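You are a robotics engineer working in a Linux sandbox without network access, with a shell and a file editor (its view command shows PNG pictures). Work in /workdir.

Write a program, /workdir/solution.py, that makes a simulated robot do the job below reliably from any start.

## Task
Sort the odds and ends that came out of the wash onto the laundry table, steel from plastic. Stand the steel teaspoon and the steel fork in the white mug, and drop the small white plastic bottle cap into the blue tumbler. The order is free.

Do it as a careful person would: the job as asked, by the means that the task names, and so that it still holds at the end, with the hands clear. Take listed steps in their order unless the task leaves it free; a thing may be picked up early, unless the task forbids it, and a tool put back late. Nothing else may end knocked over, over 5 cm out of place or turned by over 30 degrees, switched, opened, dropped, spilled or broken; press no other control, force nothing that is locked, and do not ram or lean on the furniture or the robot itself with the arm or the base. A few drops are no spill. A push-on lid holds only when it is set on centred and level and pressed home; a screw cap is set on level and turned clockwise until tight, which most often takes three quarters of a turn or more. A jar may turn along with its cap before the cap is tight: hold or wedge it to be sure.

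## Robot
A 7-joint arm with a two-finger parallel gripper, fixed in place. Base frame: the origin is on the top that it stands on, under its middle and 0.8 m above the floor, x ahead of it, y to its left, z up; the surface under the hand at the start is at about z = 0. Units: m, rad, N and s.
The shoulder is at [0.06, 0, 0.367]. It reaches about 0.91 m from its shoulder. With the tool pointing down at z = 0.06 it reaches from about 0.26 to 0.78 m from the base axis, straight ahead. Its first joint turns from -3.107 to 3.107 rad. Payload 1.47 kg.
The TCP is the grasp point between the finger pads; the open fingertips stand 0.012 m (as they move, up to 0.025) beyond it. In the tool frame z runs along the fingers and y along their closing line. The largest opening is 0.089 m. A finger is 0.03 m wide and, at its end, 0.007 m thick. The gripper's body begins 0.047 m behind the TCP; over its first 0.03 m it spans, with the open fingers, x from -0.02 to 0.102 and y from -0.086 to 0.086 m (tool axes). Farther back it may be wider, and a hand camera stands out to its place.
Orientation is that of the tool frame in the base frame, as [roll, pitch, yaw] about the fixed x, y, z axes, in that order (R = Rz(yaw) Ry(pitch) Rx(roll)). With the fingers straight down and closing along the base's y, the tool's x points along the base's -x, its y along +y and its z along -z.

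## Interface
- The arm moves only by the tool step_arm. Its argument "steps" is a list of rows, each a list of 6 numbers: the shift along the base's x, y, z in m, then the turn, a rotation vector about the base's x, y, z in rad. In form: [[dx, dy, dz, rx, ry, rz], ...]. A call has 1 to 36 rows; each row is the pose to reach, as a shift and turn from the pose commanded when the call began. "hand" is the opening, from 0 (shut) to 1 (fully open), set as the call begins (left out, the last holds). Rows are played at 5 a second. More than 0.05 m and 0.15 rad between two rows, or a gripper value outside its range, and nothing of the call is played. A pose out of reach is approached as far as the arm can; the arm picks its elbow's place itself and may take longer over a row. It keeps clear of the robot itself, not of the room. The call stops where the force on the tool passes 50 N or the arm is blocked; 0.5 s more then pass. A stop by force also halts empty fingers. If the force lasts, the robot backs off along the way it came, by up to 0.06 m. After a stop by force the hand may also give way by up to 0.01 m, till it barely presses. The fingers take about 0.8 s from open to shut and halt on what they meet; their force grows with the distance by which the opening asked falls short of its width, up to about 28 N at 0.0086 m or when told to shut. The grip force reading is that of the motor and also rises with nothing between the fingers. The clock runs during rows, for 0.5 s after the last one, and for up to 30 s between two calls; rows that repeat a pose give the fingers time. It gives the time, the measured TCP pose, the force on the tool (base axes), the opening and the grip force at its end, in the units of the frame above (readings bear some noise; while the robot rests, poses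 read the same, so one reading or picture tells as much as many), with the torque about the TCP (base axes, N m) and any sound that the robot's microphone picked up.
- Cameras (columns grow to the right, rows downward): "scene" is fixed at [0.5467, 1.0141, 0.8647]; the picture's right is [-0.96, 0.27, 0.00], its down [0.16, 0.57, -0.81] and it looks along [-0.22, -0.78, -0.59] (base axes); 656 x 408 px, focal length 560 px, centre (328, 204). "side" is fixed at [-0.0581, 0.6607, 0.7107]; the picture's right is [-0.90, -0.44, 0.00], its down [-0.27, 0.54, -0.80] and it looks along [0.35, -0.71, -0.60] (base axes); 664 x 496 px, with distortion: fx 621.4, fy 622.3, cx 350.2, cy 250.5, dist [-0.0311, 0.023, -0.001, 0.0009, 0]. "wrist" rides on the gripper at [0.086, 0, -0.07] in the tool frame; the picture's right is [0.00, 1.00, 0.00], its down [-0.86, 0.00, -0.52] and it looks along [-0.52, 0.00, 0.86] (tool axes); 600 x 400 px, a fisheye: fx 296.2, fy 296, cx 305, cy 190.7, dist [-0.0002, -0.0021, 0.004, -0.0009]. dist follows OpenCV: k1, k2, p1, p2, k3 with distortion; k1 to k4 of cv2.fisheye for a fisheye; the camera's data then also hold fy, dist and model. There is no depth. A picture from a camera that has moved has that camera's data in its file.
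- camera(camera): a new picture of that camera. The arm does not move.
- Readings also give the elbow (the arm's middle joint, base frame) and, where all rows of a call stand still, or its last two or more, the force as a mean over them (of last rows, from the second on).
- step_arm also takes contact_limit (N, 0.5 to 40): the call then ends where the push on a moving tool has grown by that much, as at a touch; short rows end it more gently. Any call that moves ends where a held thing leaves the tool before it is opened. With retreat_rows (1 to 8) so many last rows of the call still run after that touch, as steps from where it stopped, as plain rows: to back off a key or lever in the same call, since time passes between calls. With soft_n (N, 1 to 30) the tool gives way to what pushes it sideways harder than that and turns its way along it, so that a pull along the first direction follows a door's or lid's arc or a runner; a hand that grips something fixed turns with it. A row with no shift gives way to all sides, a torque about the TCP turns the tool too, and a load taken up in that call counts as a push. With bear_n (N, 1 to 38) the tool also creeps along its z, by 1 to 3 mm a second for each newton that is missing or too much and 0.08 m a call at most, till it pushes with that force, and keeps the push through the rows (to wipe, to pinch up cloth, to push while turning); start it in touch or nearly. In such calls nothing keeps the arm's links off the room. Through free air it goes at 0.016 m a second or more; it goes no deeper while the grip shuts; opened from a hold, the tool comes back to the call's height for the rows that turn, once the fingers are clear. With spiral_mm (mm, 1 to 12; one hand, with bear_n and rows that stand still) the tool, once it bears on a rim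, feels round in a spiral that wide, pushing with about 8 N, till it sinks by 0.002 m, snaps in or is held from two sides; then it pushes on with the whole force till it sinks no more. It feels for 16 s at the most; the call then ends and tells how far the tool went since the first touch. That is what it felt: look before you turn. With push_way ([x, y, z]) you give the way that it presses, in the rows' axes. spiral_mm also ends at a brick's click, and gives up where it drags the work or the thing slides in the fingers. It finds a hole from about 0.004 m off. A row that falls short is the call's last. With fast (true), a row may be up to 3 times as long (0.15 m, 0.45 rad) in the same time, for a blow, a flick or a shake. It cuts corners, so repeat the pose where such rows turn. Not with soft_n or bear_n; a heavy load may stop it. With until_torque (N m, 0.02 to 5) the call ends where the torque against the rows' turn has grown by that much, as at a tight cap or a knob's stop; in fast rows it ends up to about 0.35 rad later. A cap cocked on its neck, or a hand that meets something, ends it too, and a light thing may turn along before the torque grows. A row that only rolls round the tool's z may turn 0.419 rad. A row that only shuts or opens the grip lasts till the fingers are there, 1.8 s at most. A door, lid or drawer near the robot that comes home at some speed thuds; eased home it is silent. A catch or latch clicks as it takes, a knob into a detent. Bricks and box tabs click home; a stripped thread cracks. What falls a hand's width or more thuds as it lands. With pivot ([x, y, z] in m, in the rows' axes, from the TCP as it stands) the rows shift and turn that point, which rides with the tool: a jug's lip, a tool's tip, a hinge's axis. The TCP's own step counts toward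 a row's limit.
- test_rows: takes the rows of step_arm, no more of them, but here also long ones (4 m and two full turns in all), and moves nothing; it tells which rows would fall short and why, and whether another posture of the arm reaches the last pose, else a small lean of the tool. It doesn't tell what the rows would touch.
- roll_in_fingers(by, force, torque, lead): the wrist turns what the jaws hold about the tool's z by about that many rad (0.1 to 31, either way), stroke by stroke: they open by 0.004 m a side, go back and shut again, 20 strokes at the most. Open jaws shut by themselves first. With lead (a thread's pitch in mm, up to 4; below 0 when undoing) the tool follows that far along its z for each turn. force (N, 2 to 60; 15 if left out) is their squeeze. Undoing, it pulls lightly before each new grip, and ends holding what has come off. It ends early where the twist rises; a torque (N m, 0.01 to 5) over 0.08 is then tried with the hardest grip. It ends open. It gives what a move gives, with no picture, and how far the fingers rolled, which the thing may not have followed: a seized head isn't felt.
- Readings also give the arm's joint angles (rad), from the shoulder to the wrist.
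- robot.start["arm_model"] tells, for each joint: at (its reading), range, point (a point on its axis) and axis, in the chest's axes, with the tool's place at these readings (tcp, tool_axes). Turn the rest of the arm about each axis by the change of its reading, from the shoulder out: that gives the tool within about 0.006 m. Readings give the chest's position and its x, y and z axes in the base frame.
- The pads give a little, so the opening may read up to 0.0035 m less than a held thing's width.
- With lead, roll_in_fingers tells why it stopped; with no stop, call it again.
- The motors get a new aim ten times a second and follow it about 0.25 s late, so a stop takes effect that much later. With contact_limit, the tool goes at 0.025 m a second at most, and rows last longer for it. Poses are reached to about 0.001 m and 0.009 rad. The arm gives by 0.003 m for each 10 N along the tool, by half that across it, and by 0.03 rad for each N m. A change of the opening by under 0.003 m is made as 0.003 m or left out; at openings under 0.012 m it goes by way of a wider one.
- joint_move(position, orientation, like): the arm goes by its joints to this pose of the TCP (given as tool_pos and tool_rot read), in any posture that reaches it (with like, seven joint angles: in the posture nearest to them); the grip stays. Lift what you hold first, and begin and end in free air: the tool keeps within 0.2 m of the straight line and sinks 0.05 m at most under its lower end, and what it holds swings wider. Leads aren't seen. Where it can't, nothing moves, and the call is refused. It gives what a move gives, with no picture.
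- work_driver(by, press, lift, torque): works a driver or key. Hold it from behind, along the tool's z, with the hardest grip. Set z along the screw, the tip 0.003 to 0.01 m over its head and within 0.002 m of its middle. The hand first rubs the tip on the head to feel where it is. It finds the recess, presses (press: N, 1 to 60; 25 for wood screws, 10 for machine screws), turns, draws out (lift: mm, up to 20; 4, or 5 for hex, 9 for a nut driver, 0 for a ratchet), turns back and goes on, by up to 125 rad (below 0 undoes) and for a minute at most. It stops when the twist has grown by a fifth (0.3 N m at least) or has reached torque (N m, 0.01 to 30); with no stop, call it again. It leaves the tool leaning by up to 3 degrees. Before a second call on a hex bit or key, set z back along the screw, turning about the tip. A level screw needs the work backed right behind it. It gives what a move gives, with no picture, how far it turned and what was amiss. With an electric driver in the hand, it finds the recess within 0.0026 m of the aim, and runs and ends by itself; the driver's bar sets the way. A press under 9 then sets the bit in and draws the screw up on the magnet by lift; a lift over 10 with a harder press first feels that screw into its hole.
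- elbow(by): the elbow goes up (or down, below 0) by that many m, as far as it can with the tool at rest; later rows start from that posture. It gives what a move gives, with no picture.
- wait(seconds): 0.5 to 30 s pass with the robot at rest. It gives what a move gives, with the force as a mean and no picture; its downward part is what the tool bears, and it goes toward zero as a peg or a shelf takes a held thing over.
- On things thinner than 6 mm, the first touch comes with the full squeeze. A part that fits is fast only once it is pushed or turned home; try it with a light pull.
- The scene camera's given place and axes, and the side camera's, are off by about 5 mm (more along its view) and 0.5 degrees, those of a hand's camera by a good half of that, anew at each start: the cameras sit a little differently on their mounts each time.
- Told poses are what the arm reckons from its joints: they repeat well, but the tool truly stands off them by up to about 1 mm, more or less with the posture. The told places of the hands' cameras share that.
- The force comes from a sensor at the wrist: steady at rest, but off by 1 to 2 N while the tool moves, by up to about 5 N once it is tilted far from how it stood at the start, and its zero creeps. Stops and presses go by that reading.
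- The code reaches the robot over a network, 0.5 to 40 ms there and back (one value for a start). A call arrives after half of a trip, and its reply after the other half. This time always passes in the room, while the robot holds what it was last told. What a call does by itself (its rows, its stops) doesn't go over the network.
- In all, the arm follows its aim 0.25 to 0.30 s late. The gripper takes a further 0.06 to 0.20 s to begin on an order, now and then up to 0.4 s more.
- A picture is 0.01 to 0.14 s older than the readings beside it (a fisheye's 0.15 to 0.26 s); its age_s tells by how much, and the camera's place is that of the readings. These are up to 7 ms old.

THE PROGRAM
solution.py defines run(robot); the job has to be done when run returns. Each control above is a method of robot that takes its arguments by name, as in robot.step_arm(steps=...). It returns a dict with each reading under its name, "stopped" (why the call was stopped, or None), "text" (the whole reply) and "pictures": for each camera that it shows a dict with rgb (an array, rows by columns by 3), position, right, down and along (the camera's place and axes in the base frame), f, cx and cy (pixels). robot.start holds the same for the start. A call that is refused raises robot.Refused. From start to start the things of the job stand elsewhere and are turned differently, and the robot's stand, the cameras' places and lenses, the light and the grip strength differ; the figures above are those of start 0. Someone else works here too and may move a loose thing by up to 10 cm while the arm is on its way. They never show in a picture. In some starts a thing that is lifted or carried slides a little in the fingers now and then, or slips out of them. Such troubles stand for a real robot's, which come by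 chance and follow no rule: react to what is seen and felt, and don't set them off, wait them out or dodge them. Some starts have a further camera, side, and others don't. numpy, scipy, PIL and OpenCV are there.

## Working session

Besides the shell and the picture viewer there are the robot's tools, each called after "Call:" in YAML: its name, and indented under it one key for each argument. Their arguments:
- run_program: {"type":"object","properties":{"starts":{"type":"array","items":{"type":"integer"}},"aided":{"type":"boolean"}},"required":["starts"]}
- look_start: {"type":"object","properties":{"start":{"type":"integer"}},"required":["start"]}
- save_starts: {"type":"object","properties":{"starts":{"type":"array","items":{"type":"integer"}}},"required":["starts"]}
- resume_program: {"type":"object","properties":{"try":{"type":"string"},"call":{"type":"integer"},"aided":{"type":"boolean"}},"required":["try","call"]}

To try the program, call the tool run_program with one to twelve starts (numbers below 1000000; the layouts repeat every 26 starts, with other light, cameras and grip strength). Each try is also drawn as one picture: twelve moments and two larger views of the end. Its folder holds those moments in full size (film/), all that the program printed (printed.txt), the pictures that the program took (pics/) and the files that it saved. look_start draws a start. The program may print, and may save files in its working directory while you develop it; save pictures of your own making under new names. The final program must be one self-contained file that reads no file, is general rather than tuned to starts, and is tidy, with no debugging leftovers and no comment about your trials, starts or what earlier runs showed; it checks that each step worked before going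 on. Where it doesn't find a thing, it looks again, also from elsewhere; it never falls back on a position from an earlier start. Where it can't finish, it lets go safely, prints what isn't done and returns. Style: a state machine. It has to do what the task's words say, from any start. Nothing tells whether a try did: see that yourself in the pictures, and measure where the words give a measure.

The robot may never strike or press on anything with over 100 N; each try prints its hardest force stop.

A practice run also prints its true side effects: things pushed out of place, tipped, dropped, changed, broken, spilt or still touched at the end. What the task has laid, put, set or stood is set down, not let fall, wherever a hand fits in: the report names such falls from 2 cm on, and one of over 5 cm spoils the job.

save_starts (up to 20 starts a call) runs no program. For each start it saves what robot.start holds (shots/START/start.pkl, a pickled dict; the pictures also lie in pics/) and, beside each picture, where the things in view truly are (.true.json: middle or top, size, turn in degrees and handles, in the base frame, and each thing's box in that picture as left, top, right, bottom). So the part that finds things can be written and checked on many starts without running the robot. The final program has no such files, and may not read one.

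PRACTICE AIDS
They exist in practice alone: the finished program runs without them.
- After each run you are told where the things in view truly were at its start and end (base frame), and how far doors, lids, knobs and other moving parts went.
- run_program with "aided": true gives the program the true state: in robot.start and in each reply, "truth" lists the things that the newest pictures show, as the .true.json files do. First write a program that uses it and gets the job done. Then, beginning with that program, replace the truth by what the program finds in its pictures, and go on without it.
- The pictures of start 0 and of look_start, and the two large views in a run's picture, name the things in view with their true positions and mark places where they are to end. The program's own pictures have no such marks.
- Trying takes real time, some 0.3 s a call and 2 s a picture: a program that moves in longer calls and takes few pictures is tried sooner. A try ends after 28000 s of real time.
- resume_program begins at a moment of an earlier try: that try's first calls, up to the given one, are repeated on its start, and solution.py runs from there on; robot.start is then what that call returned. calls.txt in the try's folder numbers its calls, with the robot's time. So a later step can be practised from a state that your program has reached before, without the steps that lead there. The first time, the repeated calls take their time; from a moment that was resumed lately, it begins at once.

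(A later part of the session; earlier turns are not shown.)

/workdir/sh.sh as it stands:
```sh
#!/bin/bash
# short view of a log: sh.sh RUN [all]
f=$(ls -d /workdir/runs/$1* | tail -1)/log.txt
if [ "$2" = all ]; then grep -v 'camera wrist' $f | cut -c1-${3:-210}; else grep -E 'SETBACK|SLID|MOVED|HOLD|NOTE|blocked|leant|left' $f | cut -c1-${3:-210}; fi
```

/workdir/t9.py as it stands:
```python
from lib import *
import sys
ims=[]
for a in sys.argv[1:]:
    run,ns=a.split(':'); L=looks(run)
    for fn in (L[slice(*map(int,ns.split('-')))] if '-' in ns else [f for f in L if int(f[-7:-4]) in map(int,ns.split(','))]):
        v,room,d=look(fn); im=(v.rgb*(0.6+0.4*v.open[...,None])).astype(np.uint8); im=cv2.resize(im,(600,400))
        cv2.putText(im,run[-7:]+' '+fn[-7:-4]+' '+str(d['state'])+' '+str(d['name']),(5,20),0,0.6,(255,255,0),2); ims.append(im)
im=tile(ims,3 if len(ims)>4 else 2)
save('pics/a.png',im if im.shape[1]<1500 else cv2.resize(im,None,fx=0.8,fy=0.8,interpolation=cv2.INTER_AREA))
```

```bash
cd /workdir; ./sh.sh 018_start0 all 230
```

```text
STATE start None [-0s]
   OBS *tumb 0.54 e=7 d=6.1 | *mug 0.95 e=7 [0.566  0.0796] | *cap 0.99 e=5 d=6.6 | *fork 0.94 e=7 d=7.4 dy=0 2.3s [0. 0. 0. 0. 0. 0.] wall 0.450 -45.0 tray 0.092 0.162
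   OBS tumb 0.54 e=7 d=6.1 | mug 0.95 e=7 [0.566  0.0796] | cap 0.99 e=5 d=6.6 | fork 0.94 e=7 d=7.4 dy=0 | *teas 0.87 e=24 d=3.5 dy=-1 0.9s [0. 0. 0. 0. 0. 0.] wall 0.450 -45.0 tray 0.092 0.162
   OBS tumb 0.54 e=7 d=6.1 | mug 0.95 e=7 [0.566  0.0796] | cap 0.99 e=5 d=6.6 | fork 0.94 e=7 d=7.4 dy=0 | *teas 0.83 e=21 d=3.3 dy=-2 0.3s [0. 0. 0. 0. 0. 0.] wall 0.450 -45.0 tray 0.092 0.162
  1 joint_move  cl= t=9.3 p=[ 0.2941 -0.1402  0.2963] f=[0.1 0.  0. ] m=[0.   0.01 0.01] w=0.0888 g=0.1 dq=0.02  
  2 joint_move  cl= t=10.4 p=[ 0.2696 -0.2528  0.3679] f=[-0.3  0.   0.1] m=[-0.01 -0.04 -0.02] w=0.0888 g=0.1 dq=0.03  
  3 joint_move  cl= t=11.7 p=[ 0.31   -0.1542  0.3276] f=[-0.1  0.1  0.1] m=[ 0.   -0.03 -0.01] w=0.0888 g=0.0 dq=0.05  
  4 joint_move  cl= t=13.6 p=[0.3131 0.0007 0.2284] f=[-0.1 -0.2  0.2] m=[ 0.03 -0.02  0.01] w=0.0888 g=0.0 dq=0.02  
  5 joint_move  cl= t=15.2 p=[0.3768 0.0357 0.268 ] f=[ 0.  -0.1  0. ] m=[0.02 0.   0.  ] w=0.0888 g=0.1 dq=0.01  
   OBS *tumb 0.85 e=5 d=2.1 | mug 0.95 e=7 d=0.6 ears16 | *cap 1.00 e=5 d=2.7 | *fork 0.92 e=6 d=2.6 dy=0 | *teas 0.94 e=6 d=4.3 dy=-0 0.8s [2.3 0.6 0.5 0.3 3.7 1.3] wall 0.450 -44.8 tray 0.055 0.162
  8 joint_move  cl= t=19.2 p=[0.3687 0.024  0.2634] f=[-0.2 -0.2  0.3] m=[ 0.04 -0.04  0.01] w=0.0888 g=0.0 dq=0.01  
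  9 joint_move  cl= t=20.9 p=[0.3597 0.0151 0.2614] f=[ 0.2 -0.1  0.1] m=[0.02 0.03 0.  ] w=0.0888 g=0.0 dq=0.01  
  10 joint_move  cl= t=22.7 p=[0.3508 0.0068 0.2637] f=[0.  0.1 0.1] m=[-0.01  0.    0.  ] w=0.0888 g=0.1 dq=0.01  
   OBS *tumb 0.54 e=5 d=1.2 | *mug 0.81 e=6 d=2.1 ears15 | *cap 1.00 e=4 d=1.8 | *fork 0.94 e=5 d=1.5 dy=0 | *teas 0.91 e=4 d=1.0 dy=0 0.8s [ 1.8 -0.4  2.1  0.9  2.1  9.9] wall 0.446 -45.2 tray 0.060 0.162
STATE choose None [32s]
STATE search cap [32s]
STATE aim cap [32s]
  13 joint_move  cl= t=26.4 p=[0.3647 0.1632 0.2596] f=[-0.1  0.2  0.1] m=[-0.03 -0.01  0.  ] w=0.0888 g=0.0 dq=0.07  
  14 joint_move  cl= t=28.0 p=[0.2958 0.3221 0.2452] f=[-0.2 -0.1  0. ] m=[-0.01 -0.03  0.01] w=0.0888 g=0.1 dq=0.03  
   OBS *tumb 1.00 e=3 d=0.7 | *mug 0.81 e=6 d=1.2 ears10 | cap 1.00 e=4 d=2.1 | *fork 0.94 e=5 d=1.0 dy=0 | teas 0.91 e=4 d=1.6 dy=0 0.8s [ 1.7 -0.   0.6  1.5  2.6  6.2] wall 0.448 -45.0 tray 0.058 0.162
STATE inspect cap [39s]
  17 joint_move  cl= t=32.1 p=[ 0.406 -0.078  0.161] f=[-0.3  0.2  0. ] m=[-0.05 -0.04  0.01] w=0.0888 g=0.1 dq=0.05  
   OBS tumb 1.00 e=3 d=1.1 | mug 0.81 e=6 d=0.3 ears10 | *cap 1.00 e=3 d=1.2 | *fork 0.80 e=7 d=1.2 dy=0 | *teas 0.92 e=5 d=1.4 dy=1 0.8s [ 1.7 -1.1  1.5 -0.4  2.9  5.2] wall 0.448 -44.8 tray 0.058 0.162
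STATE approach cap [44s]
  20 step_arm 0.6067415730337079 cl= t=35.4 p=[ 0.4062 -0.077   0.161 ] f=[-0.1  0.5  0.1] m=[-0.08 -0.01  0.01] w=0.0541 g=0.1   
  21 joint_move  cl= t=38.0 p=[ 0.3805 -0.1238  0.1435] f=[0.1 0.6 0.4] m=[-0.09  0.03 -0.04] w=0.0541 g=0.0 dq=0.14  
   OBS tumb 1.00 e=3 d=1.1 | *mug 0.81 e=6 d=0.6 ears10 | *cap 0.96 e=3 d=0.9 | fork 0.80 e=7 d=1.3 dy=0 | teas 0.92 e=5 d=1.6 dy=1 0.9s [ 1.  -1.1  1.9 -0.4  4.6  4.2] wall 0.448 -44.8 tray 0.058 0.162
STATE grasp cap [53s]
  24 step_arm  cl=3.5 t=45.1 p=[ 0.3813 -0.1226  0.0365] f=[-0.2  0.2  0. ] m=[-0.02 -0.04 -0.01] w=0.0541 g=0.1   
  25 step_arm  cl=2.5 t=46.6 p=[ 0.3814 -0.1229  0.031 ] f=[-0.2  0.4  0. ] m=[-0.07 -0.04 -0.02] w=0.0541 g=0.0   
  26 step_arm 0.31460674157303375 cl= t=48.3 p=[ 0.3814 -0.123   0.031 ] f=[-0.3  0.3  0.2] m=[-0.05 -0.05 -0.02] w=0.0345 g=16.3   
  27 step_arm  cl= t=50.8 p=[ 0.3809 -0.1226  0.1431] f=[-0.4  0.6 -0.4] m=[-0.09 -0.07 -0.02] w=0.0345 g=16.9    off=[-0.  -0.4  0.8]
STATE carry cap [68s]
   ROUTE careful 1 dq=1.1 0.0s
  28 joint_move  cl= t=53.2 p=[0.402  0.0956 0.1587] f=[-0.5  0.5  0.2] m=[-0.09 -0.08 -0.02] w=0.0345 g=16.1 dq=0.03   off=[-0.4 -0.4  0.6]
  29 joint_move  cl= t=55.3 p=[0.2963 0.2726 0.1787] f=[-0.5  0.2  0.3] m=[-0.05 -0.07  0.  ] w=0.0345 g=16.7 dq=0.03   off=[0.  0.2 0.1]
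  31 camera scene cl= t=56.3 p=[0.2962 0.2725 0.1787] f=[-0.5  0.2  0.4] m=[-0.04 -0.07  0.  ] w=0.0345 g=16.3    off=[-0.1  0.2  0.1]
  35 camera side cl= t=58.7 p=[0.2962 0.2726 0.1787] f=[-0.5  0.2  0.4] m=[-0.05 -0.08  0.  ] w=0.0345 g=15.9    off=[0.  0.1 0.1]
STATE deliver cap [83s]
  36 step_arm  cl=3.5 t=60.4 p=[0.2952 0.2726 0.1588] f=[-0.4  0.3  0.1] m=[-0.05 -0.06 -0.01] w=0.0345 g=16.6    off=[0.  0.3 0.2]
  37 step_arm  cl=2.5 t=63.8 p=[0.2955 0.2734 0.1445] f=[-0.3  0.3 -0.2] m=[-0.05 -0.05  0.  ] w=0.0345 g=16.7    off=[-0.3  0.4  1. ]
  38 step_arm 0.6067415730337079 cl= t=64.9 p=[0.2946 0.2735 0.1445] f=[-0.4  0.4 -0.2] m=[-0.07 -0.06  0.  ] w=0.0536 g=0.0    off=[  6.   -2.3 111. ] SLID heard: thud
  40 step_arm  cl= t=67.1 p=[0.2951 0.2723 0.1793] f=[-0.2  0.3 -0.1] m=[-0.06 -0.03  0.  ] w=0.0536 g=0.1   
STATE verify cap [96s]
  41 joint_move  cl= t=68.6 p=[0.2961 0.322  0.2457] f=[-0.7  0.5 -0.2] m=[-0.1  -0.1   0.03] w=0.0536 g=0.1 dq=0.03  
   OBS *tumb 0.63 e=3 d=1.2 | *mug 0.81 e=6 d=0.8 ears10 | *fork 0.94 e=5 d=0.9 dy=1 | teas 0.92 e=5 d=1.4 dy=1 0.8s [ 1.1 -0.9  1.4  0.1  4.2  4.9] wall 0.448 -44.8 tray 0.058 0.162
   NOTE floor 0.56
STATE choose cap [101s]
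STATE search teaspoon [101s]
STATE aim teaspoon [101s]
  44 joint_move  cl= t=72.4 p=[0.5952 0.1306 0.2357] f=[-0.4  0.  -0.2] m=[-0.03 -0.06  0.03] w=0.0536 g=0.0 dq=0.02  
   OBS *tumb 0.63 e=3 d=1.3 | *mug 0.93 e=3 d=0.2 ears2 | *fork 0.94 e=5 d=0.5 dy=1 | teas 0.92 e=5 d=1.5 dy=1 0.8s [ 1.3 -0.9  1.6  0.3  3.5  4.8] wall 0.448 -44.8 tray 0.058 0.162
STATE inspect teaspoon [107s]
  47 joint_move  cl= t=76.3 p=[0.4521 0.0517 0.2074] f=[-0.2  0.6  0.2] m=[-0.09 -0.03  0.04] w=0.0536 g=0.1 dq=0.04  
  48 joint_move  cl= t=78.0 p=[0.2617 0.0084 0.1528] f=[-0.4  0.4  0.2] m=[-0.05 -0.06  0.03] w=0.0536 g=0.1 dq=0.01  
   OBS tumb 0.63 e=3 d=1.3 | mug 0.93 e=3 d=0.2 ears2 | *fork 0.82 e=6 d=0.8 dy=0 | *teas 0.91 e=3 d=1.5 dy=-0 1.0s [ 1.4 -0.8  1.5  0.4  3.4  4.5] wall 0.448 -44.8 tray 0.058 0.162
STATE approach teaspoon [115s]
  51 step_arm 0.3707865168539326 cl= t=81.0 p=[0.2622 0.0084 0.1527] f=[-0.3  0.2  0. ] m=[-0.03 -0.04  0.02] w=0.0329 g=0.0   
  52 joint_move  cl= t=84.2 p=[ 0.4411 -0.0182  0.1686] f=[-0.8  0.   0.2] m=[-0.01 -0.11  0.01] w=0.0329 g=0.0 dq=0.04  
  53 joint_move  cl= t=86.0 p=[0.4378 0.0659 0.1599] f=[-0.4  0.2  0. ] m=[-0.02 -0.08 -0.02] w=0.0329 g=0.1 dq=0.14  
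  54 joint_move  cl= t=87.7 p=[0.3147 0.0156 0.1438] f=[-0.5  0.3  0.1] m=[-0.05 -0.07  0.  ] w=0.0329 g=0.1 dq=0.05  
   OBS tumb 0.63 e=3 d=1.5 | mug 0.93 e=3 d=0.5 ears2 | *fork 0.94 e=4 d=1.4 dy=0 | *teas 0.78 e=7 d=19.5 dy=-23 1.0s [ 1.6 -1.3  1.6 -0.4  3.5  5.2] wall 0.446 -45.0 tray 0.059 0.191
SETBACK teaspoon approach it has been moved
STATE recover teaspoon [128s]
STATE choose teaspoon [128s]
STATE search teaspoon [128s]
STATE aim teaspoon [128s]
  57 joint_move  cl= t=92.2 p=[0.572  0.1151 0.2096] f=[-0.8  0.2 -0.1] m=[-0.03 -0.12 -0.04] w=0.0329 g=0.0 dq=0.04  
  58 joint_move  cl= t=94.2 p=[0.5396 0.1317 0.2354] f=[-0.6  0.5 -0.1] m=[-0.09 -0.1   0.01] w=0.0329 g=0.1 dq=0.05  
   OBS tumb 0.63 e=3 d=1.6 | *mug 0.92 e=3 d=0.4 ears2 | *fork 0.94 e=4 d=1.6 dy=0 | *teas 0.94 e=8 d=2.9 dy=0 0.8s [ 1.7 -1.2  1.6 -0.   3.3  4.9] wall 0.446 -45.0 tray 0.059 0.191
STATE inspect teaspoon [136s]
  61 joint_move  cl= t=98.3 p=[0.2516 0.0513 0.1485] f=[-0.5 -0.1  0. ] m=[-0.01 -0.07  0.03] w=0.0329 g=0.0 dq=0.03  
   OBS tumb 0.63 e=3 d=1.6 | mug 0.92 e=3 d=0.5 ears2 | fork 0.94 e=4 d=1.6 dy=0 | *teas 0.92 e=3 d=1.6 dy=-0 1.0s [ 1.9 -1.2  1.7  0.1  2.7  4.8] wall 0.446 -45.0 tray 0.058 0.191
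STATE approach teaspoon [142s]
  64 step_arm 0.3707865168539326 cl= t=101.1 p=[0.2521 0.0515 0.1485] f=[-0.6  0.1 -0.1] m=[-0.04 -0.07  0.05] w=0.0329 g=0.1   
  65 joint_move  cl= t=104.2 p=[0.4403 0.0612 0.1627] f=[-0.6  0.3 -0.1] m=[-0.06 -0.11  0.  ] w=0.0329 g=0.0 dq=0.13  
  66 joint_move  cl= t=105.9 p=[0.4339 0.0981 0.1593] f=[ 0.2  0.2 -0.1] m=[-0.04 -0.02 -0.03] w=0.0329 g=0.0 dq=0.14  
  67 joint_move  cl= t=107.5 p=[0.314  0.015  0.1437] f=[-0.7  0.4 -0.1] m=[-0.06 -0.11  0.  ] w=0.0329 g=0.0 dq=0.04  
   OBS tumb 0.63 e=3 d=1.7 | mug 0.92 e=3 d=0.5 ears2 | *fork 0.93 e=4 d=1.7 dy=0 | *teas 0.77 e=7 d=19.3 dy=-23 1.0s [ 2.  -1.4  1.6 -0.2  2.7  5.1] wall 0.446 -45.0 tray 0.058 0.191
SETBACK teaspoon approach it has been moved
STATE recover teaspoon [154s]
STATE choose teaspoon [154s]
STATE search teaspoon [154s]
STATE aim teaspoon [154s]
  70 joint_move  cl= t=112.0 p=[0.5723 0.109  0.2094] f=[-1.   0.2 -0.2] m=[-0.04 -0.15 -0.02] w=0.0329 g=0.0 dq=0.04  
  71 joint_move  cl= t=114.0 p=[0.5396 0.1314 0.2355] f=[-0.5  0.4 -0.2] m=[-0.07 -0.09  0.  ] w=0.0329 g=0.1 dq=0.03  
   OBS tumb 0.63 e=3 d=1.8 | *mug 0.92 e=3 d=0.6 ears2 | *fork 0.93 e=4 d=2.0 dy=0 | *teas 0.94 e=8 d=2.4 dy=0 0.9s [ 2.1 -1.4  1.6  0.   2.5  4.9] wall 0.446 -45.0 tray 0.058 0.191
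STATE inspect teaspoon [165s]
  74 joint_move  cl= t=118.1 p=[0.2527 0.0515 0.1479] f=[-0.5  0.   0.1] m=[ 0.   -0.06  0.02] w=0.0329 g=0.1 dq=0.01  
   OBS tumb 0.63 e=3 d=1.8 | mug 0.92 e=3 d=0.6 ears2 | fork 0.93 e=4 d=1.9 dy=0 | *teas 0.92 e=3 d=1.4 dy=-0 1.0s [ 2.2 -1.4  1.7  0.   2.1  4.9] wall 0.446 -45.0 tray 0.058 0.191
STATE approach teaspoon [171s]
  77 step_arm 0.3707865168539326 cl= t=121.0 p=[0.2531 0.0515 0.1479] f=[-0.5  0.   0.1] m=[ 0.   -0.07  0.03] w=0.0329 g=0.0   
  78 joint_move  cl= t=124.5 p=[0.4852 0.1569 0.1515] f=[-1.2  0.3 -0.2] m=[-0.04 -0.2  -0.02] w=0.0329 g=0.0 dq=0.03  
  79 joint_move  cl= t=126.5 p=[0.3959 0.1159 0.1728] f=[-0.4  0.5  0.1] m=[-0.08 -0.07 -0.01] w=0.0329 g=0.1 dq=0.03  
  80 joint_move  cl= t=127.6 p=[0.3016 0.0048 0.1459] f=[-0.4  0.4  0. ] m=[-0.07 -0.05  0.03] w=0.0329 g=0.0 dq=0.02  
   OBS tumb 0.63 e=3 d=2.0 | mug 0.92 e=3 d=0.7 ears2 | *fork 0.94 e=4 d=1.9 dy=0 | *teas 0.92 e=3 d=1.9 dy=-0 1.0s [ 2.5 -1.6  1.5 -0.3  1.6  5.3] wall 0.446 -45.0 tray 0.058 0.191
   HOLD pitch -15B w=0.0120 shift=True spine=[-0.0531 -0.      0.041   0.0724 -0.      0.0074]
STATE grasp teaspoon [185s]
  83 step_arm  cl=3.5 t=136.7 p=[0.198  0.003  0.0354] f=[-0.4  0.2  0.4] m=[-0.03 -0.07  0.01] w=0.0329 g=0.1   
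  84 step_arm  cl=2.5 t=138.2 p=[0.1981 0.0032 0.0291] f=[-0.7  0.1 -0.1] m=[-0.03 -0.1   0.03] w=0.0329 g=0.1   
  85 step_arm  cl= t=139.6 p=[0.198  0.0031 0.0282] f=[-0.1 -0.3  1.1] m=[-0.02 -0.08  0.02] w=0.0324 g=0.1   
  86 step_arm  cl= t=141.0 p=[0.198  0.0031 0.0281] f=[-0.2 -0.6  3.9] m=[ 0.04 -0.05  0.  ] w=0.0329 g=0.1   
  87 step_arm 0.0 cl= t=142.1 p=[0.1976 0.0039 0.0284] f=[-1.2  1.6  4.9] m=[0.05 0.01 0.01] w=0.0099 g=27.6   
  88 step_arm  cl= t=144.9 p=[0.3021 0.0044 0.1454] f=[-0.3  0.  -0.5] m=[-0.02 -0.02  0.01] w=0.0099 g=27.4    off=[ 2.7  1.6 -1.2]
STATE set_down teaspoon [207s]
   ROUTE careful 1 dq=0.4 0.0s
  89 joint_move  cl= t=147.1 p=[ 0.334  -0.0079  0.1491] f=[-0.8 -0.2  0. ] m=[ 0.   -0.11  0.02] w=0.0099 g=28.0 dq=0.01   off=[ 1.6  0.8 -1.2]
  90 step_arm  cl=3.5 t=152.3 p=[ 0.3325 -0.0089  0.043 ] f=[-0.6 -0.2 -0.1] m=[ 0.02 -0.08  0.02] w=0.0099 g=28.3    off=[ 1.5  2.4 -0.2]
  91 step_arm  cl=2.5 t=155.4 p=[ 0.3337 -0.0089  0.0281] f=[-0.5  0.1  0.2] m=[-0.02 -0.07  0.02] w=0.0099 g=28.0  TOUCH  off=[ 0.9  1.6 -1. ]
  92 step_arm 0.3707865168539326 cl= t=156.5 p=[ 0.3337 -0.0089  0.028 ] f=[-0.6  0.   0. ] m=[-0.02 -0.09  0.02] w=0.0329 g=0.0    off=[ 1.1  1.6 -0.2]
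  94 step_arm  cl= t=160.3 p=[ 0.3332 -0.0077  0.1489] f=[-0.4  0.1 -0.1] m=[-0.04 -0.04  0.02] w=0.0329 g=0.1   
STATE choose teaspoon [227s]
STATE search teaspoon [227s]
  95 joint_move  cl= t=161.9 p=[0.4229 0.0405 0.1579] f=[-0.3  0.1 -0.1] m=[-0.02 -0.05 -0.01] w=0.0329 g=0.0 dq=0.02  
  96 joint_move  cl= t=163.6 p=[0.5015 0.0799 0.1828] f=[-0.8  0.3 -0.2] m=[-0.05 -0.14 -0.02] w=0.0329 g=0.1 dq=0.01  
  97 joint_move  cl= t=165.4 p=[0.3349 0.0477 0.2351] f=[-0.1  0.1 -0.1] m=[-0.04 -0.01  0.  ] w=0.0329 g=0.0 dq=0.01  
   OBS tumb 0.63 e=3 d=2.0 | *mug 0.92 e=3 d=0.6 ears2 | fork 0.94 e=4 d=1.9 dy=0 | *teas 0.91 e=4 d=1.7 dy=0 1.0s [ 2.5 -1.6  1.5 -0.3  1.8  5.2] wall 0.446 -45.0 tray 0.058 0.191
STATE aim teaspoon [235s]
  100 joint_move  cl= t=169.2 p=[0.5401 0.131  0.2353] f=[-0.6  0.  -0.2] m=[-0.02 -0.09  0.01] w=0.0329 g=0.1 dq=0.02  
   OBS tumb 0.63 e=3 d=2.0 | *mug 0.92 e=3 d=0.7 ears2 | *fork 0.94 e=4 d=1.9 dy=0 | *teas 0.91 e=4 d=1.6 dy=0 0.9s [ 2.5 -1.6  1.6 -0.2  1.8  5. ] wall 0.446 -45.0 tray 0.058 0.191
STATE inspect teaspoon [241s]
  103 joint_move  cl= t=173.2 p=[0.3639 0.0389 0.1549] f=[-0.3  0.  -0.1] m=[-0.02 -0.03  0.01] w=0.0329 g=0.1 dq=0.07  
   OBS tumb 0.63 e=3 d=1.9 | mug 0.92 e=3 d=0.6 ears2 | *fork 0.92 e=4 d=1.9 dy=0 | *teas 0.92 e=3 d=1.1 dy=0 1.0s [ 2.4 -1.7  1.6 -0.5  1.9  5.2] wall 0.446 -45.0 tray 0.058 0.191
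STATE approach teaspoon [247s]
  106 step_arm 0.3707865168539326 cl= t=176.1 p=[0.3633 0.039  0.155 ] f=[-0.5  0.  -0.2] m=[-0.03 -0.06  0.02] w=0.0329 g=0.1   
  107 joint_move  cl= t=179.8 p=[ 0.311  -0.0538  0.1436] f=[-0.4  0.1 -0.2] m=[-0.03 -0.06  0.  ] w=0.0329 g=0.1 dq=0.01  
   OBS tumb 0.63 e=3 d=1.9 | mug 0.92 e=3 d=0.6 ears2 | *fork 0.92 e=4 d=1.9 dy=0 | *teas 0.92 e=3 d=1.1 dy=-0 1.0s [ 2.4 -1.7  1.6 -0.5  1.9  5.2] wall 0.446 -45.0 tray 0.058 0.191
   HOLD pitch 0A w=0.0120 shift=False spine=[ 0.012  -0.      0.0228 -0.118   0.      0.0228]
STATE grasp teaspoon [257s]
  110 step_arm  cl=3.5 t=187.2 p=[ 0.3114 -0.0536  0.0322] f=[-0.6  0.3  0.2] m=[-0.05 -0.08  0.01] w=0.0329 g=0.1   
  111 step_arm  cl=2.5 t=188.8 p=[ 0.3105 -0.0531  0.0252] f=[-0.5  0.3  0.3] m=[-0.05 -0.08  0.  ] w=0.0329 g=0.0   
  112 step_arm  cl= t=190.1 p=[ 0.3112 -0.0532  0.025 ] f=[ 0.  -0.3  1. ] m=[ 0.04 -0.02 -0.01] w=0.0329 g=0.1   
  113 step_arm  cl= t=191.5 p=[ 0.3112 -0.0533  0.0249] f=[-0.6 -0.5  3.3] m=[ 0.07 -0.01 -0.01] w=0.0329 g=0.2   
  114 step_arm 0.0 cl= t=192.7 p=[ 0.3113 -0.053   0.0254] f=[-1.3  0.2  3. ] m=[-0.11  0.02  0.  ] w=0.0099 g=28.1   
  115 step_arm  cl= t=195.4 p=[ 0.3109 -0.0543  0.1427] f=[-0.5  0.  -0.2] m=[-0.02 -0.08 -0.01] w=0.0099 g=28.0    off=[-1.9  0.2 -0. ]
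STATE carry teaspoon [274s]
   ROUTE careful 2 dq=2.0 0.1s
  116 joint_move  cl= t=197.0 p=[ 0.4141 -0.0132  0.2088] f=[-0.6 -0.1 -0.4] m=[-0.02 -0.09  0.02] w=0.0099 g=27.5 dq=0.02   off=[-2.3 -0.  -0.7]
  117 joint_move  cl= t=198.2 p=[ 0.489  -0.0001  0.2233] f=[-0.6 -0.1 -0.1] m=[-0.02 -0.06  0.05] w=0.0099 g=28.7 dq=0.04   off=[-1.7  0.5 -0.5]
  118 joint_move  cl= t=199.4 p=[0.568  0.0694 0.2385] f=[-0.9 -0.3 -0.1] m=[ 0.   -0.06  0.11] w=0.0099 g=27.7 dq=0.00   off=[-1.7  0.9  0.7]
  120 camera scene cl= t=200.4 p=[0.5678 0.0696 0.2383] f=[-0.8 -0.3 -0.1] m=[ 0.   -0.05  0.09] w=0.0099 g=27.3    off=[-1.4  0.7  1. ]
  124 camera side cl= t=202.7 p=[0.5678 0.0695 0.2384] f=[-0.7 -0.3 -0.1] m=[ 0.   -0.05  0.07] w=0.0099 g=27.5    off=[-1.6  0.7  0.9]
STATE deliver teaspoon [289s]
  125 step_arm  cl=3.5 t=207.8 p=[0.5659 0.0741 0.1401] f=[-0.7 -0.2 -0.3] m=[-0.02 -0.05  0.07] w=0.0099 g=27.6    off=[-1.4  0.6  0.4]
  126 step_arm  cl=2.5 t=210.8 p=[0.5669 0.0754 0.1248] f=[-0.7 -0.5  0.3] m=[-0.01 -0.06  0.09] w=0.0099 g=27.9  TOUCH  off=[-1.3  0.9 -0. ]
  127 step_arm 0.3707865168539326 cl= t=211.9 p=[0.5669 0.0754 0.1248] f=[-0.8 -0.4  0. ] m=[ 0.   -0.06  0.09] w=0.0329 g=0.0    off=[-1.2 -0.9  9.2] SLID
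  129 step_arm  cl= t=215.7 p=[0.5669 0.0691 0.2386] f=[-1.  -0.2 -0.3] m=[-0.04 -0.07  0.1 ] w=0.0329 g=0.0   
STATE verify teaspoon [310s]
  130 joint_move  cl= t=217.2 p=[0.5395 0.1309 0.2354] f=[-0.7 -0.1 -0.3] m=[-0.02 -0.12  0.02] w=0.0329 g=0.1 dq=0.02  
   OBS tumb 0.63 e=3 d=1.9 | *mug 0.85 e=3 d=0.6 ears2 | *fork 0.92 e=4 d=1.9 dy=0 0.6s [ 2.4 -1.7  1.5 -0.5  1.9  5.1] wall 0.446 -45.0 tray 0.058 0.191
   NOTE standing 0.56 lean 20 true lean 28 z 0.063 d=[ -3.175  -11.9384   3.9465]
STATE choose teaspoon [315s]
STATE search fork [315s]
STATE aim fork [315s]
  133 joint_move  cl= t=220.3 p=[0.5396 0.1306 0.2354] f=[-0.8  0.  -0.2] m=[-0.02 -0.13  0.01] w=0.0329 g=0.0 dq=0.00  
   OBS tumb 0.63 e=3 d=1.9 | *mug 0.87 e=3 d=0.5 ears2 | *fork 0.92 e=4 d=1.9 dy=0 0.7s [ 2.4 -1.7  1.5 -0.5  1.9  5.1] wall 0.446 -45.0 tray 0.058 0.192
STATE inspect fork [319s]
  136 joint_move  cl= t=224.7 p=[0.2315 0.1936 0.155 ] f=[-0.4 -0.3  0. ] m=[ 0.02 -0.06  0.01] w=0.0329 g=0.0 dq=0.06  
   OBS *tumb 0.48 e=3 d=18.5 | mug 0.87 e=3 d=0.5 ears2 | *fork 0.89 e=3 d=1.5 dy=0 0.7s [ 2.5 -1.5  1.8 -0.2  1.7  5.1] wall 0.446 -45.0 tray 0.058 0.192
STATE approach fork [326s]
  139 step_arm 0.3707865168539326 cl= t=227.3 p=[0.2315 0.1936 0.155 ] f=[-0.5 -0.3 -0.2] m=[ 0.01 -0.08  0.02] w=0.0329 g=0.1   
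  140 joint_move  cl= t=232.2 p=[0.2424 0.1908 0.1435] f=[-0.2 -0.4 -0.1] m=[ 0.05 -0.03 -0.01] w=0.0329 g=0.1 dq=0.01  
   OBS *tumb 0.52 e=4 d=36.7 | mug 0.87 e=3 d=0.5 ears2 | *fork 0.91 e=3 d=1.5 dy=0 0.7s [ 2.5 -1.5  1.8 -0.2  1.7  5.2] wall 0.446 -45.0 tray 0.058 0.192
   HOLD pitch 0B w=0.0170 shift=False spine=[-0.045   0.      0.0228  0.14    0.      0.0228]
STATE grasp fork [338s]
   MOVED fork [0.26, 0.148, 0.002] -> [0.316, 0.106, 0.002] -71.0 0
  143 step_arm  cl=3.5 t=239.4 p=[0.2428 0.192  0.0318] f=[-0.2 -0.3 -0.1] m=[ 0.04 -0.04  0.  ] w=0.0329 g=0.1   
  144 step_arm  cl=2.5 t=240.9 p=[0.2432 0.1916 0.0261] f=[ 0.2 -0.3  0.5] m=[0.02 0.02 0.  ] w=0.0329 g=0.0   
  145 step_arm  cl= t=242.3 p=[0.2428 0.1917 0.0251] f=[-0.2 -0.2  0.3] m=[ 0.02 -0.03  0.  ] w=0.0329 g=0.1   
  146 step_arm  cl= t=243.7 p=[0.2428 0.1917 0.0248] f=[-0.2 -0.8  3. ] m=[ 0.09 -0.01  0.01] w=0.0329 g=0.1   
  147 step_arm 0.0 cl= t=245.0 p=[0.2425 0.1915 0.0245] f=[-0.5 -0.4  0.8] m=[ 0.05 -0.05  0.  ] w=0.0 g=22.5   
SETBACK fork grasp the jaws shut to 0.0000 m, not to 0.0170 m
STATE recover fork [352s]
  148 step_arm 0.3707865168539326 cl= t=246.2 p=[0.2425 0.1917 0.025 ] f=[0.2 0.2 2.3] m=[ 0.11 -0.04 -0.02] w=0.0329 g=0.0   
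  149 step_arm  cl= t=248.9 p=[0.2426 0.1904 0.1433] f=[-0.4 -0.5  0.2] m=[ 0.06 -0.06  0.  ] w=0.0329 g=0.2   
STATE choose fork [356s]
STATE search fork [356s]
  150 joint_move  cl= t=250.8 p=[0.2318 0.1936 0.2349] f=[-0.8 -0.2  0. ] m=[ 0.01 -0.11  0.03] w=0.0329 g=0.1 dq=0.01  
   OBS *tumb 0.50 e=4 d=41.1 | mug 0.87 e=3 d=0.5 ears2 | *fork 0.88 e=4 d=1.0 dy=-0 2.0s [ 2.5 -1.5  1.8 -0.2  1.7  5.2] wall 0.446 -45.0 tray 0.059 0.196
STATE aim fork [363s]
  153 joint_move  cl= t=256.5 p=[0.5393 0.1316 0.2356] f=[-0.4 -0.4 -0.1] m=[ 0.04 -0.06  0.01] w=0.0329 g=0.0 dq=0.01  
   OBS tumb 0.50 e=4 d=41.1 | *mug 0.88 e=3 d=0.5 ears2 | *fork 0.88 e=4 d=0.8 dy=-0 0.6s [ 2.5 -1.6  1.9 -0.3  1.7  5. ] wall 0.446 -45.0 tray 0.059 0.196
STATE inspect fork [371s]
  156 joint_move  cl= t=260.9 p=[0.3161 0.1596 0.1548] f=[-0.2 -0.6  0.1] m=[ 0.06 -0.04  0.  ] w=0.0329 g=0.1 dq=0.20  
   OBS tumb 0.50 e=4 d=41.1 | *mug 0.88 e=3 d=0.6 ears1 | *fork 0.90 e=3 d=0.9 dy=-0 0.7s [ 2.5 -1.6  1.9 -0.4  1.7  5. ] wall 0.446 -45.0 tray 0.059 0.196
STATE approach fork [378s]
  159 step_arm 0.3707865168539326 cl= t=263.5 p=[0.316  0.1597 0.1548] f=[-0.2 -0.6  0. ] m=[ 0.06 -0.03  0.  ] w=0.0329 g=0.1   
  160 joint_move  cl= t=267.9 p=[0.2913 0.1763 0.1446] f=[-0.4 -0.2 -0.1] m=[ 0.03 -0.07 -0.01] w=0.0329 g=0.1 dq=0.02  
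   OBS tumb 0.50 e=4 d=41.1 | mug 0.88 e=3 d=0.6 ears1 | *fork 0.82 e=3 d=1.0 dy=-0 0.7s [ 2.5 -1.6  1.9 -0.4  1.8  5. ] wall 0.446 -45.0 tray 0.060 0.196
   HOLD pitch 0B w=0.0170 shift=False spine=[-0.018   0.      0.0228  0.167   0.      0.0228]
STATE grasp fork [390s]
  163 step_arm  cl=3.5 t=275.0 p=[0.2912 0.1754 0.0316] f=[-0.5 -0.2  0.1] m=[ 0.02 -0.07 -0.01] w=0.0329 g=0.0   
  164 step_arm  cl=2.5 t=276.6 p=[0.2911 0.177  0.026 ] f=[-0.4 -0.2  0.1] m=[ 0.03 -0.07 -0.01] w=0.0329 g=0.1   
  165 step_arm  cl= t=278.0 p=[0.2909 0.1765 0.025 ] f=[-0.4 -0.3  0.4] m=[ 0.04 -0.05 -0.01] w=0.0329 g=0.1   
  166 step_arm  cl= t=279.3 p=[0.2909 0.1765 0.025 ] f=[-0.5 -0.4  0.3] m=[ 0.05 -0.08  0.  ] w=0.0329 g=0.0   
  167 step_arm  cl= t=280.7 p=[0.2909 0.1765 0.0249] f=[-1.1 -0.7  2.9] m=[ 0.06 -0.09 -0.01] w=0.0329 g=0.1   
  168 step_arm 0.0 cl= t=282.1 p=[0.2919 0.1771 0.0253] f=[ 0.6 -0.6  3.8] m=[ 0.1  -0.07 -0.01] w=0.014 g=28.4   
  169 step_arm  cl= t=284.8 p=[0.2897 0.1754 0.1421] f=[-0.3 -0.5 -0.1] m=[ 0.11 -0.05  0.  ] w=0.014 g=27.9    off=[-0.5  0.8  0.8]
STATE carry fork [410s]
   ROUTE careful 2 dq=3.5 0.1s
  170 joint_move  cl= t=286.6 p=[0.3303 0.164  0.1584] f=[ 0.2  0.  -0.1] m=[ 0.02  0.04 -0.01] w=0.014 g=28.1 dq=0.02   off=[-1.1  1.2  0.8]
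  171 joint_move  cl= t=288.6 p=[0.3743 0.1384 0.1811] f=[-0.4 -0.3 -0.2] m=[ 0.06 -0.04  0.  ] w=0.014 g=27.8 dq=0.05   off=[-1.   0.7  0.8]
  172 joint_move  cl= t=289.8 p=[0.4216 0.1003 0.2114] f=[-0.2 -0.5 -0.3] m=[ 0.07 -0.01 -0.02] w=0.014 g=27.8 dq=0.09   off=[-1.7  1.1  0.5]
  173 joint_move  cl= t=291.0 p=[0.4591 0.0855 0.2256] f=[-0.9 -0.7 -0.3] m=[ 0.07 -0.07  0.05] w=0.014 g=28.1 dq=0.01   off=[-1.6  0.3  0.5]
  174 joint_move  cl= t=292.2 p=[0.4978 0.0737 0.2434] f=[-0.6 -0.5 -0.7] m=[-0.01 -0.05  0.05] w=0.014 g=27.6 dq=0.02   off=[-2.  -0.2  0.9]
  175 joint_move  cl= t=293.4 p=[0.5348 0.0664 0.2641] f=[-0.3 -0.3 -0.2] m=[ 0.01 -0.02  0.02] w=0.014 g=27.9 dq=0.01   off=[-1.7 -0.3  0.8]
  176 joint_move  cl= t=294.6 p=[0.5664 0.0636 0.2846] f=[-0.3 -0.4 -0.6] m=[-0.03 -0.02  0.02] w=0.014 g=28.4 dq=0.02   off=[-1.7 -1.4  1.1]
  178 camera scene cl= t=295.6 p=[0.5665 0.0635 0.2847] f=[-0.6 -0.8 -0.7] m=[-0.03 -0.04  0.04] w=0.014 g=28.3    off=[-1.6 -0.6  1.2]
  182 camera side cl= t=297.9 p=[0.5665 0.0635 0.2847] f=[-0.5 -0.9 -0.5] m=[ 0.01 -0.04  0.04] w=0.014 g=28.0    off=[-1.6 -0.6  1.2]
STATE deliver fork [435s]
  183 step_arm  cl=3.5 t=302.9 p=[0.5665 0.0683 0.1851] f=[-0.7 -0.6 -0.5] m=[-0.01 -0.05  0.07] w=0.014 g=27.8    off=[-2.3 -0.4  1.2]
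  184 step_arm  cl=2.5 t=306.3 p=[0.5676 0.0699 0.1679] f=[-0.8 -1.   0.3] m=[ 0.02 -0.04  0.08] w=0.014 g=28.2  TOUCH  off=[-2.2 -0.7  0.5]
   MOVED teaspoon [0.571, 0.064, 0.063] -> [0.571, 0.072, 0.058] 108.0 54
  185 step_arm 0.3707865168539326 cl= t=307.4 p=[0.5676 0.0699 0.1678] f=[-0.7 -1.   0. ] m=[ 0.04 -0.04  0.06] w=0.0329 g=0.1    off=[ 6.  -1.6 18.4] SLID
  187 step_arm  cl= t=311.2 p=[0.5664 0.0631 0.2848] f=[-0.6 -0.8 -0.3] m=[-0.02 -0.05  0.04] w=0.0331 g=0.0   
STATE verify fork [456s]
  188 joint_move  cl= t=313.0 p=[0.5562 0.0748 0.2479] f=[-0.7 -0.7  0. ] m=[ 0.05 -0.07  0.06] w=0.0329 g=0.0 dq=0.01  
  189 joint_move  cl= t=314.7 p=[0.5462 0.1018 0.2313] f=[-0.6 -0.6  0.2] m=[ 0.07 -0.08  0.03] w=0.0329 g=0.1 dq=0.02  
  190 joint_move  cl= t=316.4 p=[0.5391 0.1319 0.2358] f=[-1.  -0.4  0. ] m=[ 0.06 -0.15  0.05] w=0.0331 g=0.1 dq=0.05  
   OBS tumb 0.50 e=4 d=41.1 | *mug 0.77 e=3 d=0.5 ears1 0.2s [ 2.5 -1.6  1.9 -0.4  1.8  5. ] wall 0.446 -45.0 tray 0.060 0.199
   NOTE standing 0.68 lean 17 true lean 38 z 0.078 d=[  0.207  -14.9186  16.2527]
STATE choose fork [465s]
STATE review fork [465s]
  193 joint_move  cl= t=320.3 p=[0.3491 0.0921 0.3231] f=[-0.4 -0.7  0. ] m=[ 0.09 -0.06  0.01] w=0.0331 g=0.0 dq=0.04  
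   OBS *tumb 0.60 e=9 d=13.7 | *mug 0.77 e=3 d=0.6 ears1 0.3s [ 2.5 -1.6  1.9 -0.4  1.8  4.9] wall 0.446 -45.0 tray 0.060 0.199
   OBS *tumb 0.59 e=9 d=13.7 | *mug 0.77 e=3 d=0.6 ears1 2.4s [ 2.5 -1.6  1.9 -0.4  1.8  4.9] wall 0.446 -45.0 tray 0.060 0.199
```

```bash
cd /workdir; cat t10.py; OMP_NUM_THREADS=1 python t9.py 018_start0:56,138,142,152,132,192
```

```text
from lib import *
import sys
ims=[]
for a in sys.argv[1:]:
    run,n,name=a.split(':'); v,room,d=look([f for f in looks(run) if int(f[-7:-4])==int(n)][0])
    f=find_round(v,room,SHAPES[name],may_lie=name=='tumbler'); print(a,f.score,f.at,f.lying,d['truth'].get(name,{}).get('centre'))
    uv=v.project(f.points()); c=uv.mean(0).round().astype(int)
    for im in (v.rgb,np.dstack([v.maps[f.colour]*255]*3).astype(np.uint8)):
        im=cv2.resize(im,None,fx=2,fy=2,interpolation=cv2.INTER_CUBIC)
        for p in uv: cv2.circle(im,tuple((p*2+0.5).round().astype(int)),1,(255,0,0),-1)
        im=cv2.copyMakeBorder(im,170,170,170,170,0); ims.append(im[2*c[1]:2*c[1]+340,2*c[0]:2*c[0]+340])
save('pics/a.png',tile(ims,4))
```

View /workdir/pics/a.png

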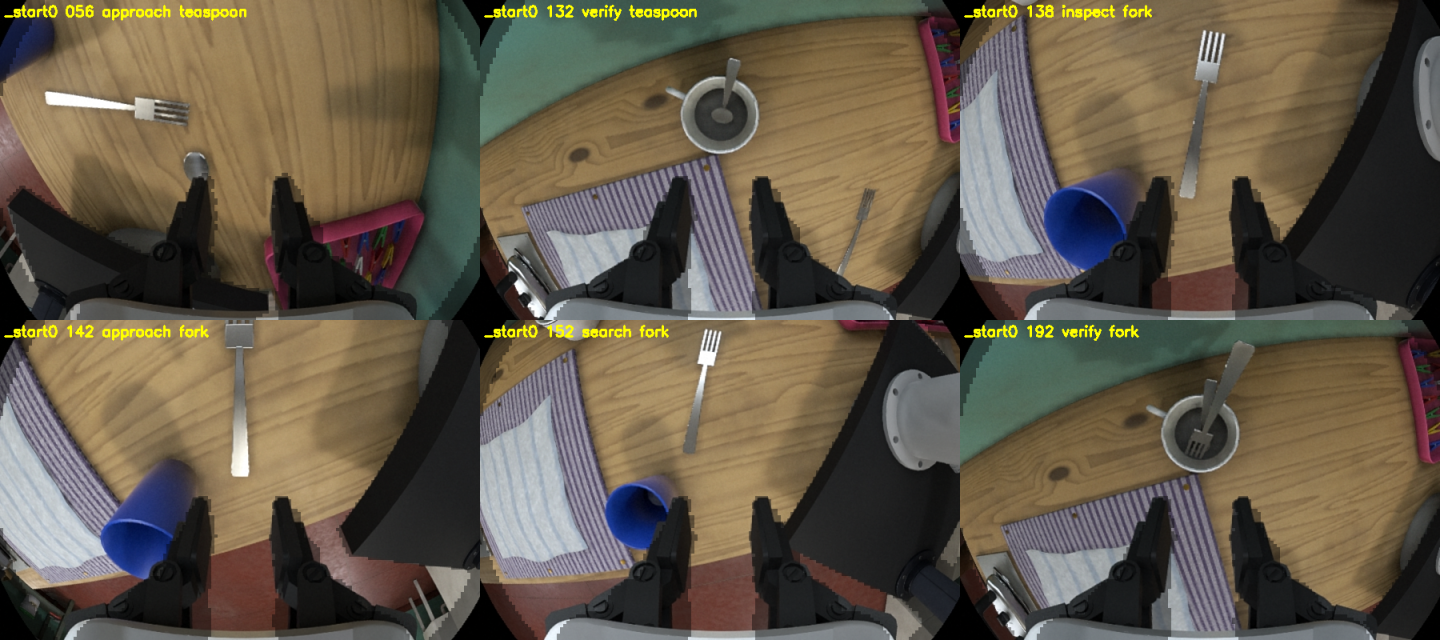

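```bash
cd /workdir; OMP_NUM_THREADS=1 python t10.py 018_start0:138:tumbler 018_start0:142:tumbler 018_start0:152:tumbler 018_start0:195:tumbler 018_start0:43:tumbler 018_start0:12:tumbler; ./sh.sh 018_start1; grep OBS runs/018_start1/log.txt | cut -c1-200
```

```text
018_start0:138:tumbler 0.4824444694242926 (np.float64(0.30679855659733607), np.float64(0.28269779002881584)) None [0.295, 0.268, 0.053]
018_start0:142:tumbler 0.5557383909051405 (np.float64(0.30961105659733607), np.float64(0.3038310421760636)) 1.1971975511965975 [0.295, 0.268, 0.053]
018_start0:152:tumbler 0.5018445993591198 (np.float64(0.296673556597336), np.float64(0.26662703788156805)) None [0.295, 0.268, 0.053]
018_start0:195:tumbler 0.5731753374329849 (np.float64(0.29597780445008826), np.float64(0.28119779002881584)) 2.0943951023931953 [0.295, 0.268, 0.053]
018_start0:43:tumbler 0.6261702268925209 (np.float64(0.2943780248329326), np.float64(0.26665186617804243)) None [0.295, 0.268, 0.053]
018_start0:12:tumbler 0.5401566080600142 (np.float64(0.2937700578330173), np.float64(0.27169585070914826)) None [0.295, 0.268, 0.053]
  35 step_arm 0.6067415730337079 cl= t=57.0 p=[0.3068 0.1388 0.1514] f=[-0.2  0.5  0.3] m=[-0.06 -0.04  0.01] w=0.0544 g=0.1    off=[ 34.8   4.2 107.7] SLID heard: thud
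   NOTE floor 0.52
   HOLD pitch 0B w=0.0120 shift=False spine=[-0.018  -0.      0.0228  0.112   0.      0.0228]
  72 step_arm 0.3707865168539326 cl= t=111.2 p=[ 0.5387 -0.0205  0.1196] f=[-0.2  0.4  0.1] m=[-0.06  0.   -0.01] w=0.0326 g=0.1    off=[ 6.5 -7.4 10.2] SLID
   NOTE standing 0.58 lean 40 true lean 36 z 0.058 d=[ 1.2182 -3.2026 -2.3648]
   HOLD pitch 20B w=0.0170 shift=False spine=[-0.0303  0.      0.0171  0.1436  0.      0.0804]
  122 step_arm 0.3707865168539326 cl= t=188.2 p=[ 0.5482 -0.0145  0.1702] f=[-0.3  0.4  0.2] m=[-0.08  0.01 -0.02] w=0.0326 g=0.1    off=[-0.2  3.3 13.8] SLID
   NOTE standing 0.69 lean 19 true lean 23 z 0.09 d=[-1.26    2.9171  3.3116]
   OBS *tumb 0.87 e=5 d=1.1 | *mug 0.93 e=10 [ 0.5402 -0.0246] | *cap 0.98 e=8 d=1.2 | *teas 0.93 e=10 d=2.3 dy=-1 2.3s [0. 0. 0. 0. 0. 0.] wall 0.444 -45.5 tray 0.040 0.172
   OBS tumb 0.87 e=5 d=1.1 | mug 0.93 e=10 [ 0.5402 -0.0246] | cap 0.98 e=8 d=1.2 | teas 0.93 e=10 d=2.3 dy=-1 1.2s [0. 0. 0. 0. 0. 0.] wall 0.444 -45.5 tray 0.040 0.172
   OBS tumb 0.87 e=5 d=1.1 | mug 0.93 e=10 [ 0.5402 -0.0246] | cap 0.98 e=8 d=1.2 | teas 0.93 e=10 d=2.3 dy=-1 | *fork 0.90 e=13 d=8.0 dy=-0 1.2s [0. 0. 0. 0. 0. 0.] wall 0.444 -45.5 tray 0.040 0.172
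   OBS *tumb 0.89 e=3 d=0.4 | mug 0.93 e=10 d=3.1 ears19 | *cap 1.00 e=5 d=0.5 | *teas 0.93 e=4 d=2.0 dy=-0 | *fork 0.87 e=6 d=1.3 dy=-1 0.9s [-0.2 -0.3 -0.   0.9 -0.3  0. ] wall 0.444 -45.2 tray 0.01
   OBS *tumb 0.67 e=3 d=1.0 | *mug 0.94 e=6 d=2.1 ears16 | *cap 1.00 e=4 d=0.7 | *teas 0.93 e=5 d=1.6 dy=-1 | *fork 0.94 e=4 d=2.0 dy=-0 0.8s [-0.2 -1.   0.4  1.1  0.4 -3. ] wall 0.446 -45.0 tray 0.01
   OBS *tumb 1.00 e=3 d=0.8 | *mug 0.81 e=6 d=2.6 ears16 | *cap 1.00 e=5 d=0.7 | *teas 0.93 e=5 d=1.6 dy=-1 | *fork 0.91 e=4 d=1.7 dy=-0 0.8s [-0.4 -0.8  0.2  1.4  0.9 -3.5] wall 0.446 -45.0 tray 0.01
   OBS tumb 1.00 e=3 d=0.7 | mug 0.81 e=6 d=2.8 ears16 | *cap 1.00 e=3 d=0.7 | *teas 0.92 e=5 d=1.9 dy=-1 | *fork 0.93 e=4 d=1.6 dy=-0 1.0s [-0.3 -0.9 -0.   1.   0.8 -3.6] wall 0.446 -45.2 tray 0.012 
   OBS tumb 1.00 e=3 d=0.4 | mug 0.81 e=6 d=3.9 ears16 | *cap 1.00 e=3 d=1.0 | teas 0.92 e=5 d=2.3 dy=-1 | fork 0.93 e=4 d=0.8 dy=-0 0.9s [-1.5 -1.8 -1.6 -1.2  3.5 -3.9] wall 0.448 -45.0 tray 0.010 0.
   OBS *tumb 0.71 e=3 d=0.4 | *mug 0.82 e=7 d=4.1 ears16 | teas 0.92 e=5 d=2.3 dy=-1 | *fork 0.91 e=4 d=0.8 dy=-0 0.8s [-1.4 -1.8 -1.5 -1.1  3.4 -3.9] wall 0.448 -45.0 tray 0.010 0.195
   OBS *tumb 0.71 e=3 d=0.5 | *mug 0.68 e=3 d=2.3 ears4 | *teas 0.86 e=5 d=2.4 dy=-1 | *fork 0.91 e=4 d=0.8 dy=-0 0.8s [-1.4 -1.6 -1.3 -0.4  3.5 -3.8] wall 0.446 -45.2 tray 0.011 0.195
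   OBS *tumb 0.71 e=3 d=0.7 | mug 0.68 e=3 d=2.3 ears4 | *teas 0.91 e=3 d=2.2 dy=0 | *fork 0.91 e=4 d=1.0 dy=-0 0.9s [-1.2 -1.6 -1.1 -0.4  3.1 -4.2] wall 0.448 -45.0 tray 0.010 0.194
   OBS tumb 0.71 e=3 d=0.8 | mug 0.68 e=3 d=2.5 ears4 | *teas 0.89 e=3 d=2.6 dy=1 | fork 0.91 e=4 d=0.9 dy=-0 0.9s [-1.1 -1.8 -1.3 -1.   2.8 -3.7] wall 0.448 -45.0 tray 0.010 0.194
   OBS *tumb 0.71 e=3 d=1.0 | *mug 0.60 e=3 d=2.1 ears3 | *fork 0.91 e=4 d=0.8 dy=-0 0.6s [-1.1 -1.8 -1.3 -0.8  2.9 -3.8] wall 0.448 -45.0 tray 0.010 0.194
   OBS *tumb 0.71 e=3 d=1.1 | mug 0.60 e=3 d=2.1 ears3 | *fork 0.91 e=4 d=0.9 dy=-0 0.6s [-1.1 -1.8 -1.2 -0.8  2.9 -3.9] wall 0.448 -45.0 tray 0.010 0.194
   OBS *tumb 0.71 e=3 d=1.4 | mug 0.60 e=3 d=2.1 ears3 | fork 0.91 e=4 d=0.9 dy=-0 0.6s [-1.  -1.8 -1.1 -0.9  2.5 -4. ] wall 0.448 -45.0 tray 0.010 0.194
   OBS *tumb 0.71 e=3 d=1.9 | *mug 0.70 e=3 d=2.0 ears3 | fork 0.91 e=4 d=0.9 dy=-0 0.6s [-1.  -1.9 -1.  -1.1  2.6 -4. ] wall 0.448 -45.0 tray 0.010 0.194
   OBS tumb 0.71 e=3 d=1.9 | mug 0.70 e=3 d=2.0 ears3 | *fork 0.87 e=3 d=0.9 dy=-0 0.7s [-1.  -1.8 -1.1 -0.9  2.6 -4.3] wall 0.448 -45.0 tray 0.011 0.194
   OBS *tumb 0.51 e=2 d=1.3 | mug 0.70 e=3 d=2.0 ears3 | *fork 0.95 e=3 d=1.0 dy=-0 0.7s [-1.1 -1.9 -1.  -1.   2.7 -4.2] wall 0.448 -45.0 tray 0.011 0.194
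   OBS *tumb 0.51 e=2 d=1.7 | *mug 0.76 e=3 d=1.9 ears3 0.2s [-1.1 -2.  -0.9 -1.3  2.9 -4.2] wall 0.448 -45.0 tray 0.011 0.194
   OBS *tumb 0.51 e=2 d=1.4 | *mug 0.76 e=3 d=2.0 ears3 0.2s [-1.1 -1.9 -0.8 -1.1  2.6 -4.4] wall 0.448 -45.0 tray 0.011 0.194
   OBS *tumb 0.51 e=2 d=1.2 | mug 0.76 e=3 d=2.0 ears3 2.4s [-1.1 -1.9 -0.8 -1.   2.7 -4.5] wall 0.448 -45.0 tray 0.011 0.193
```

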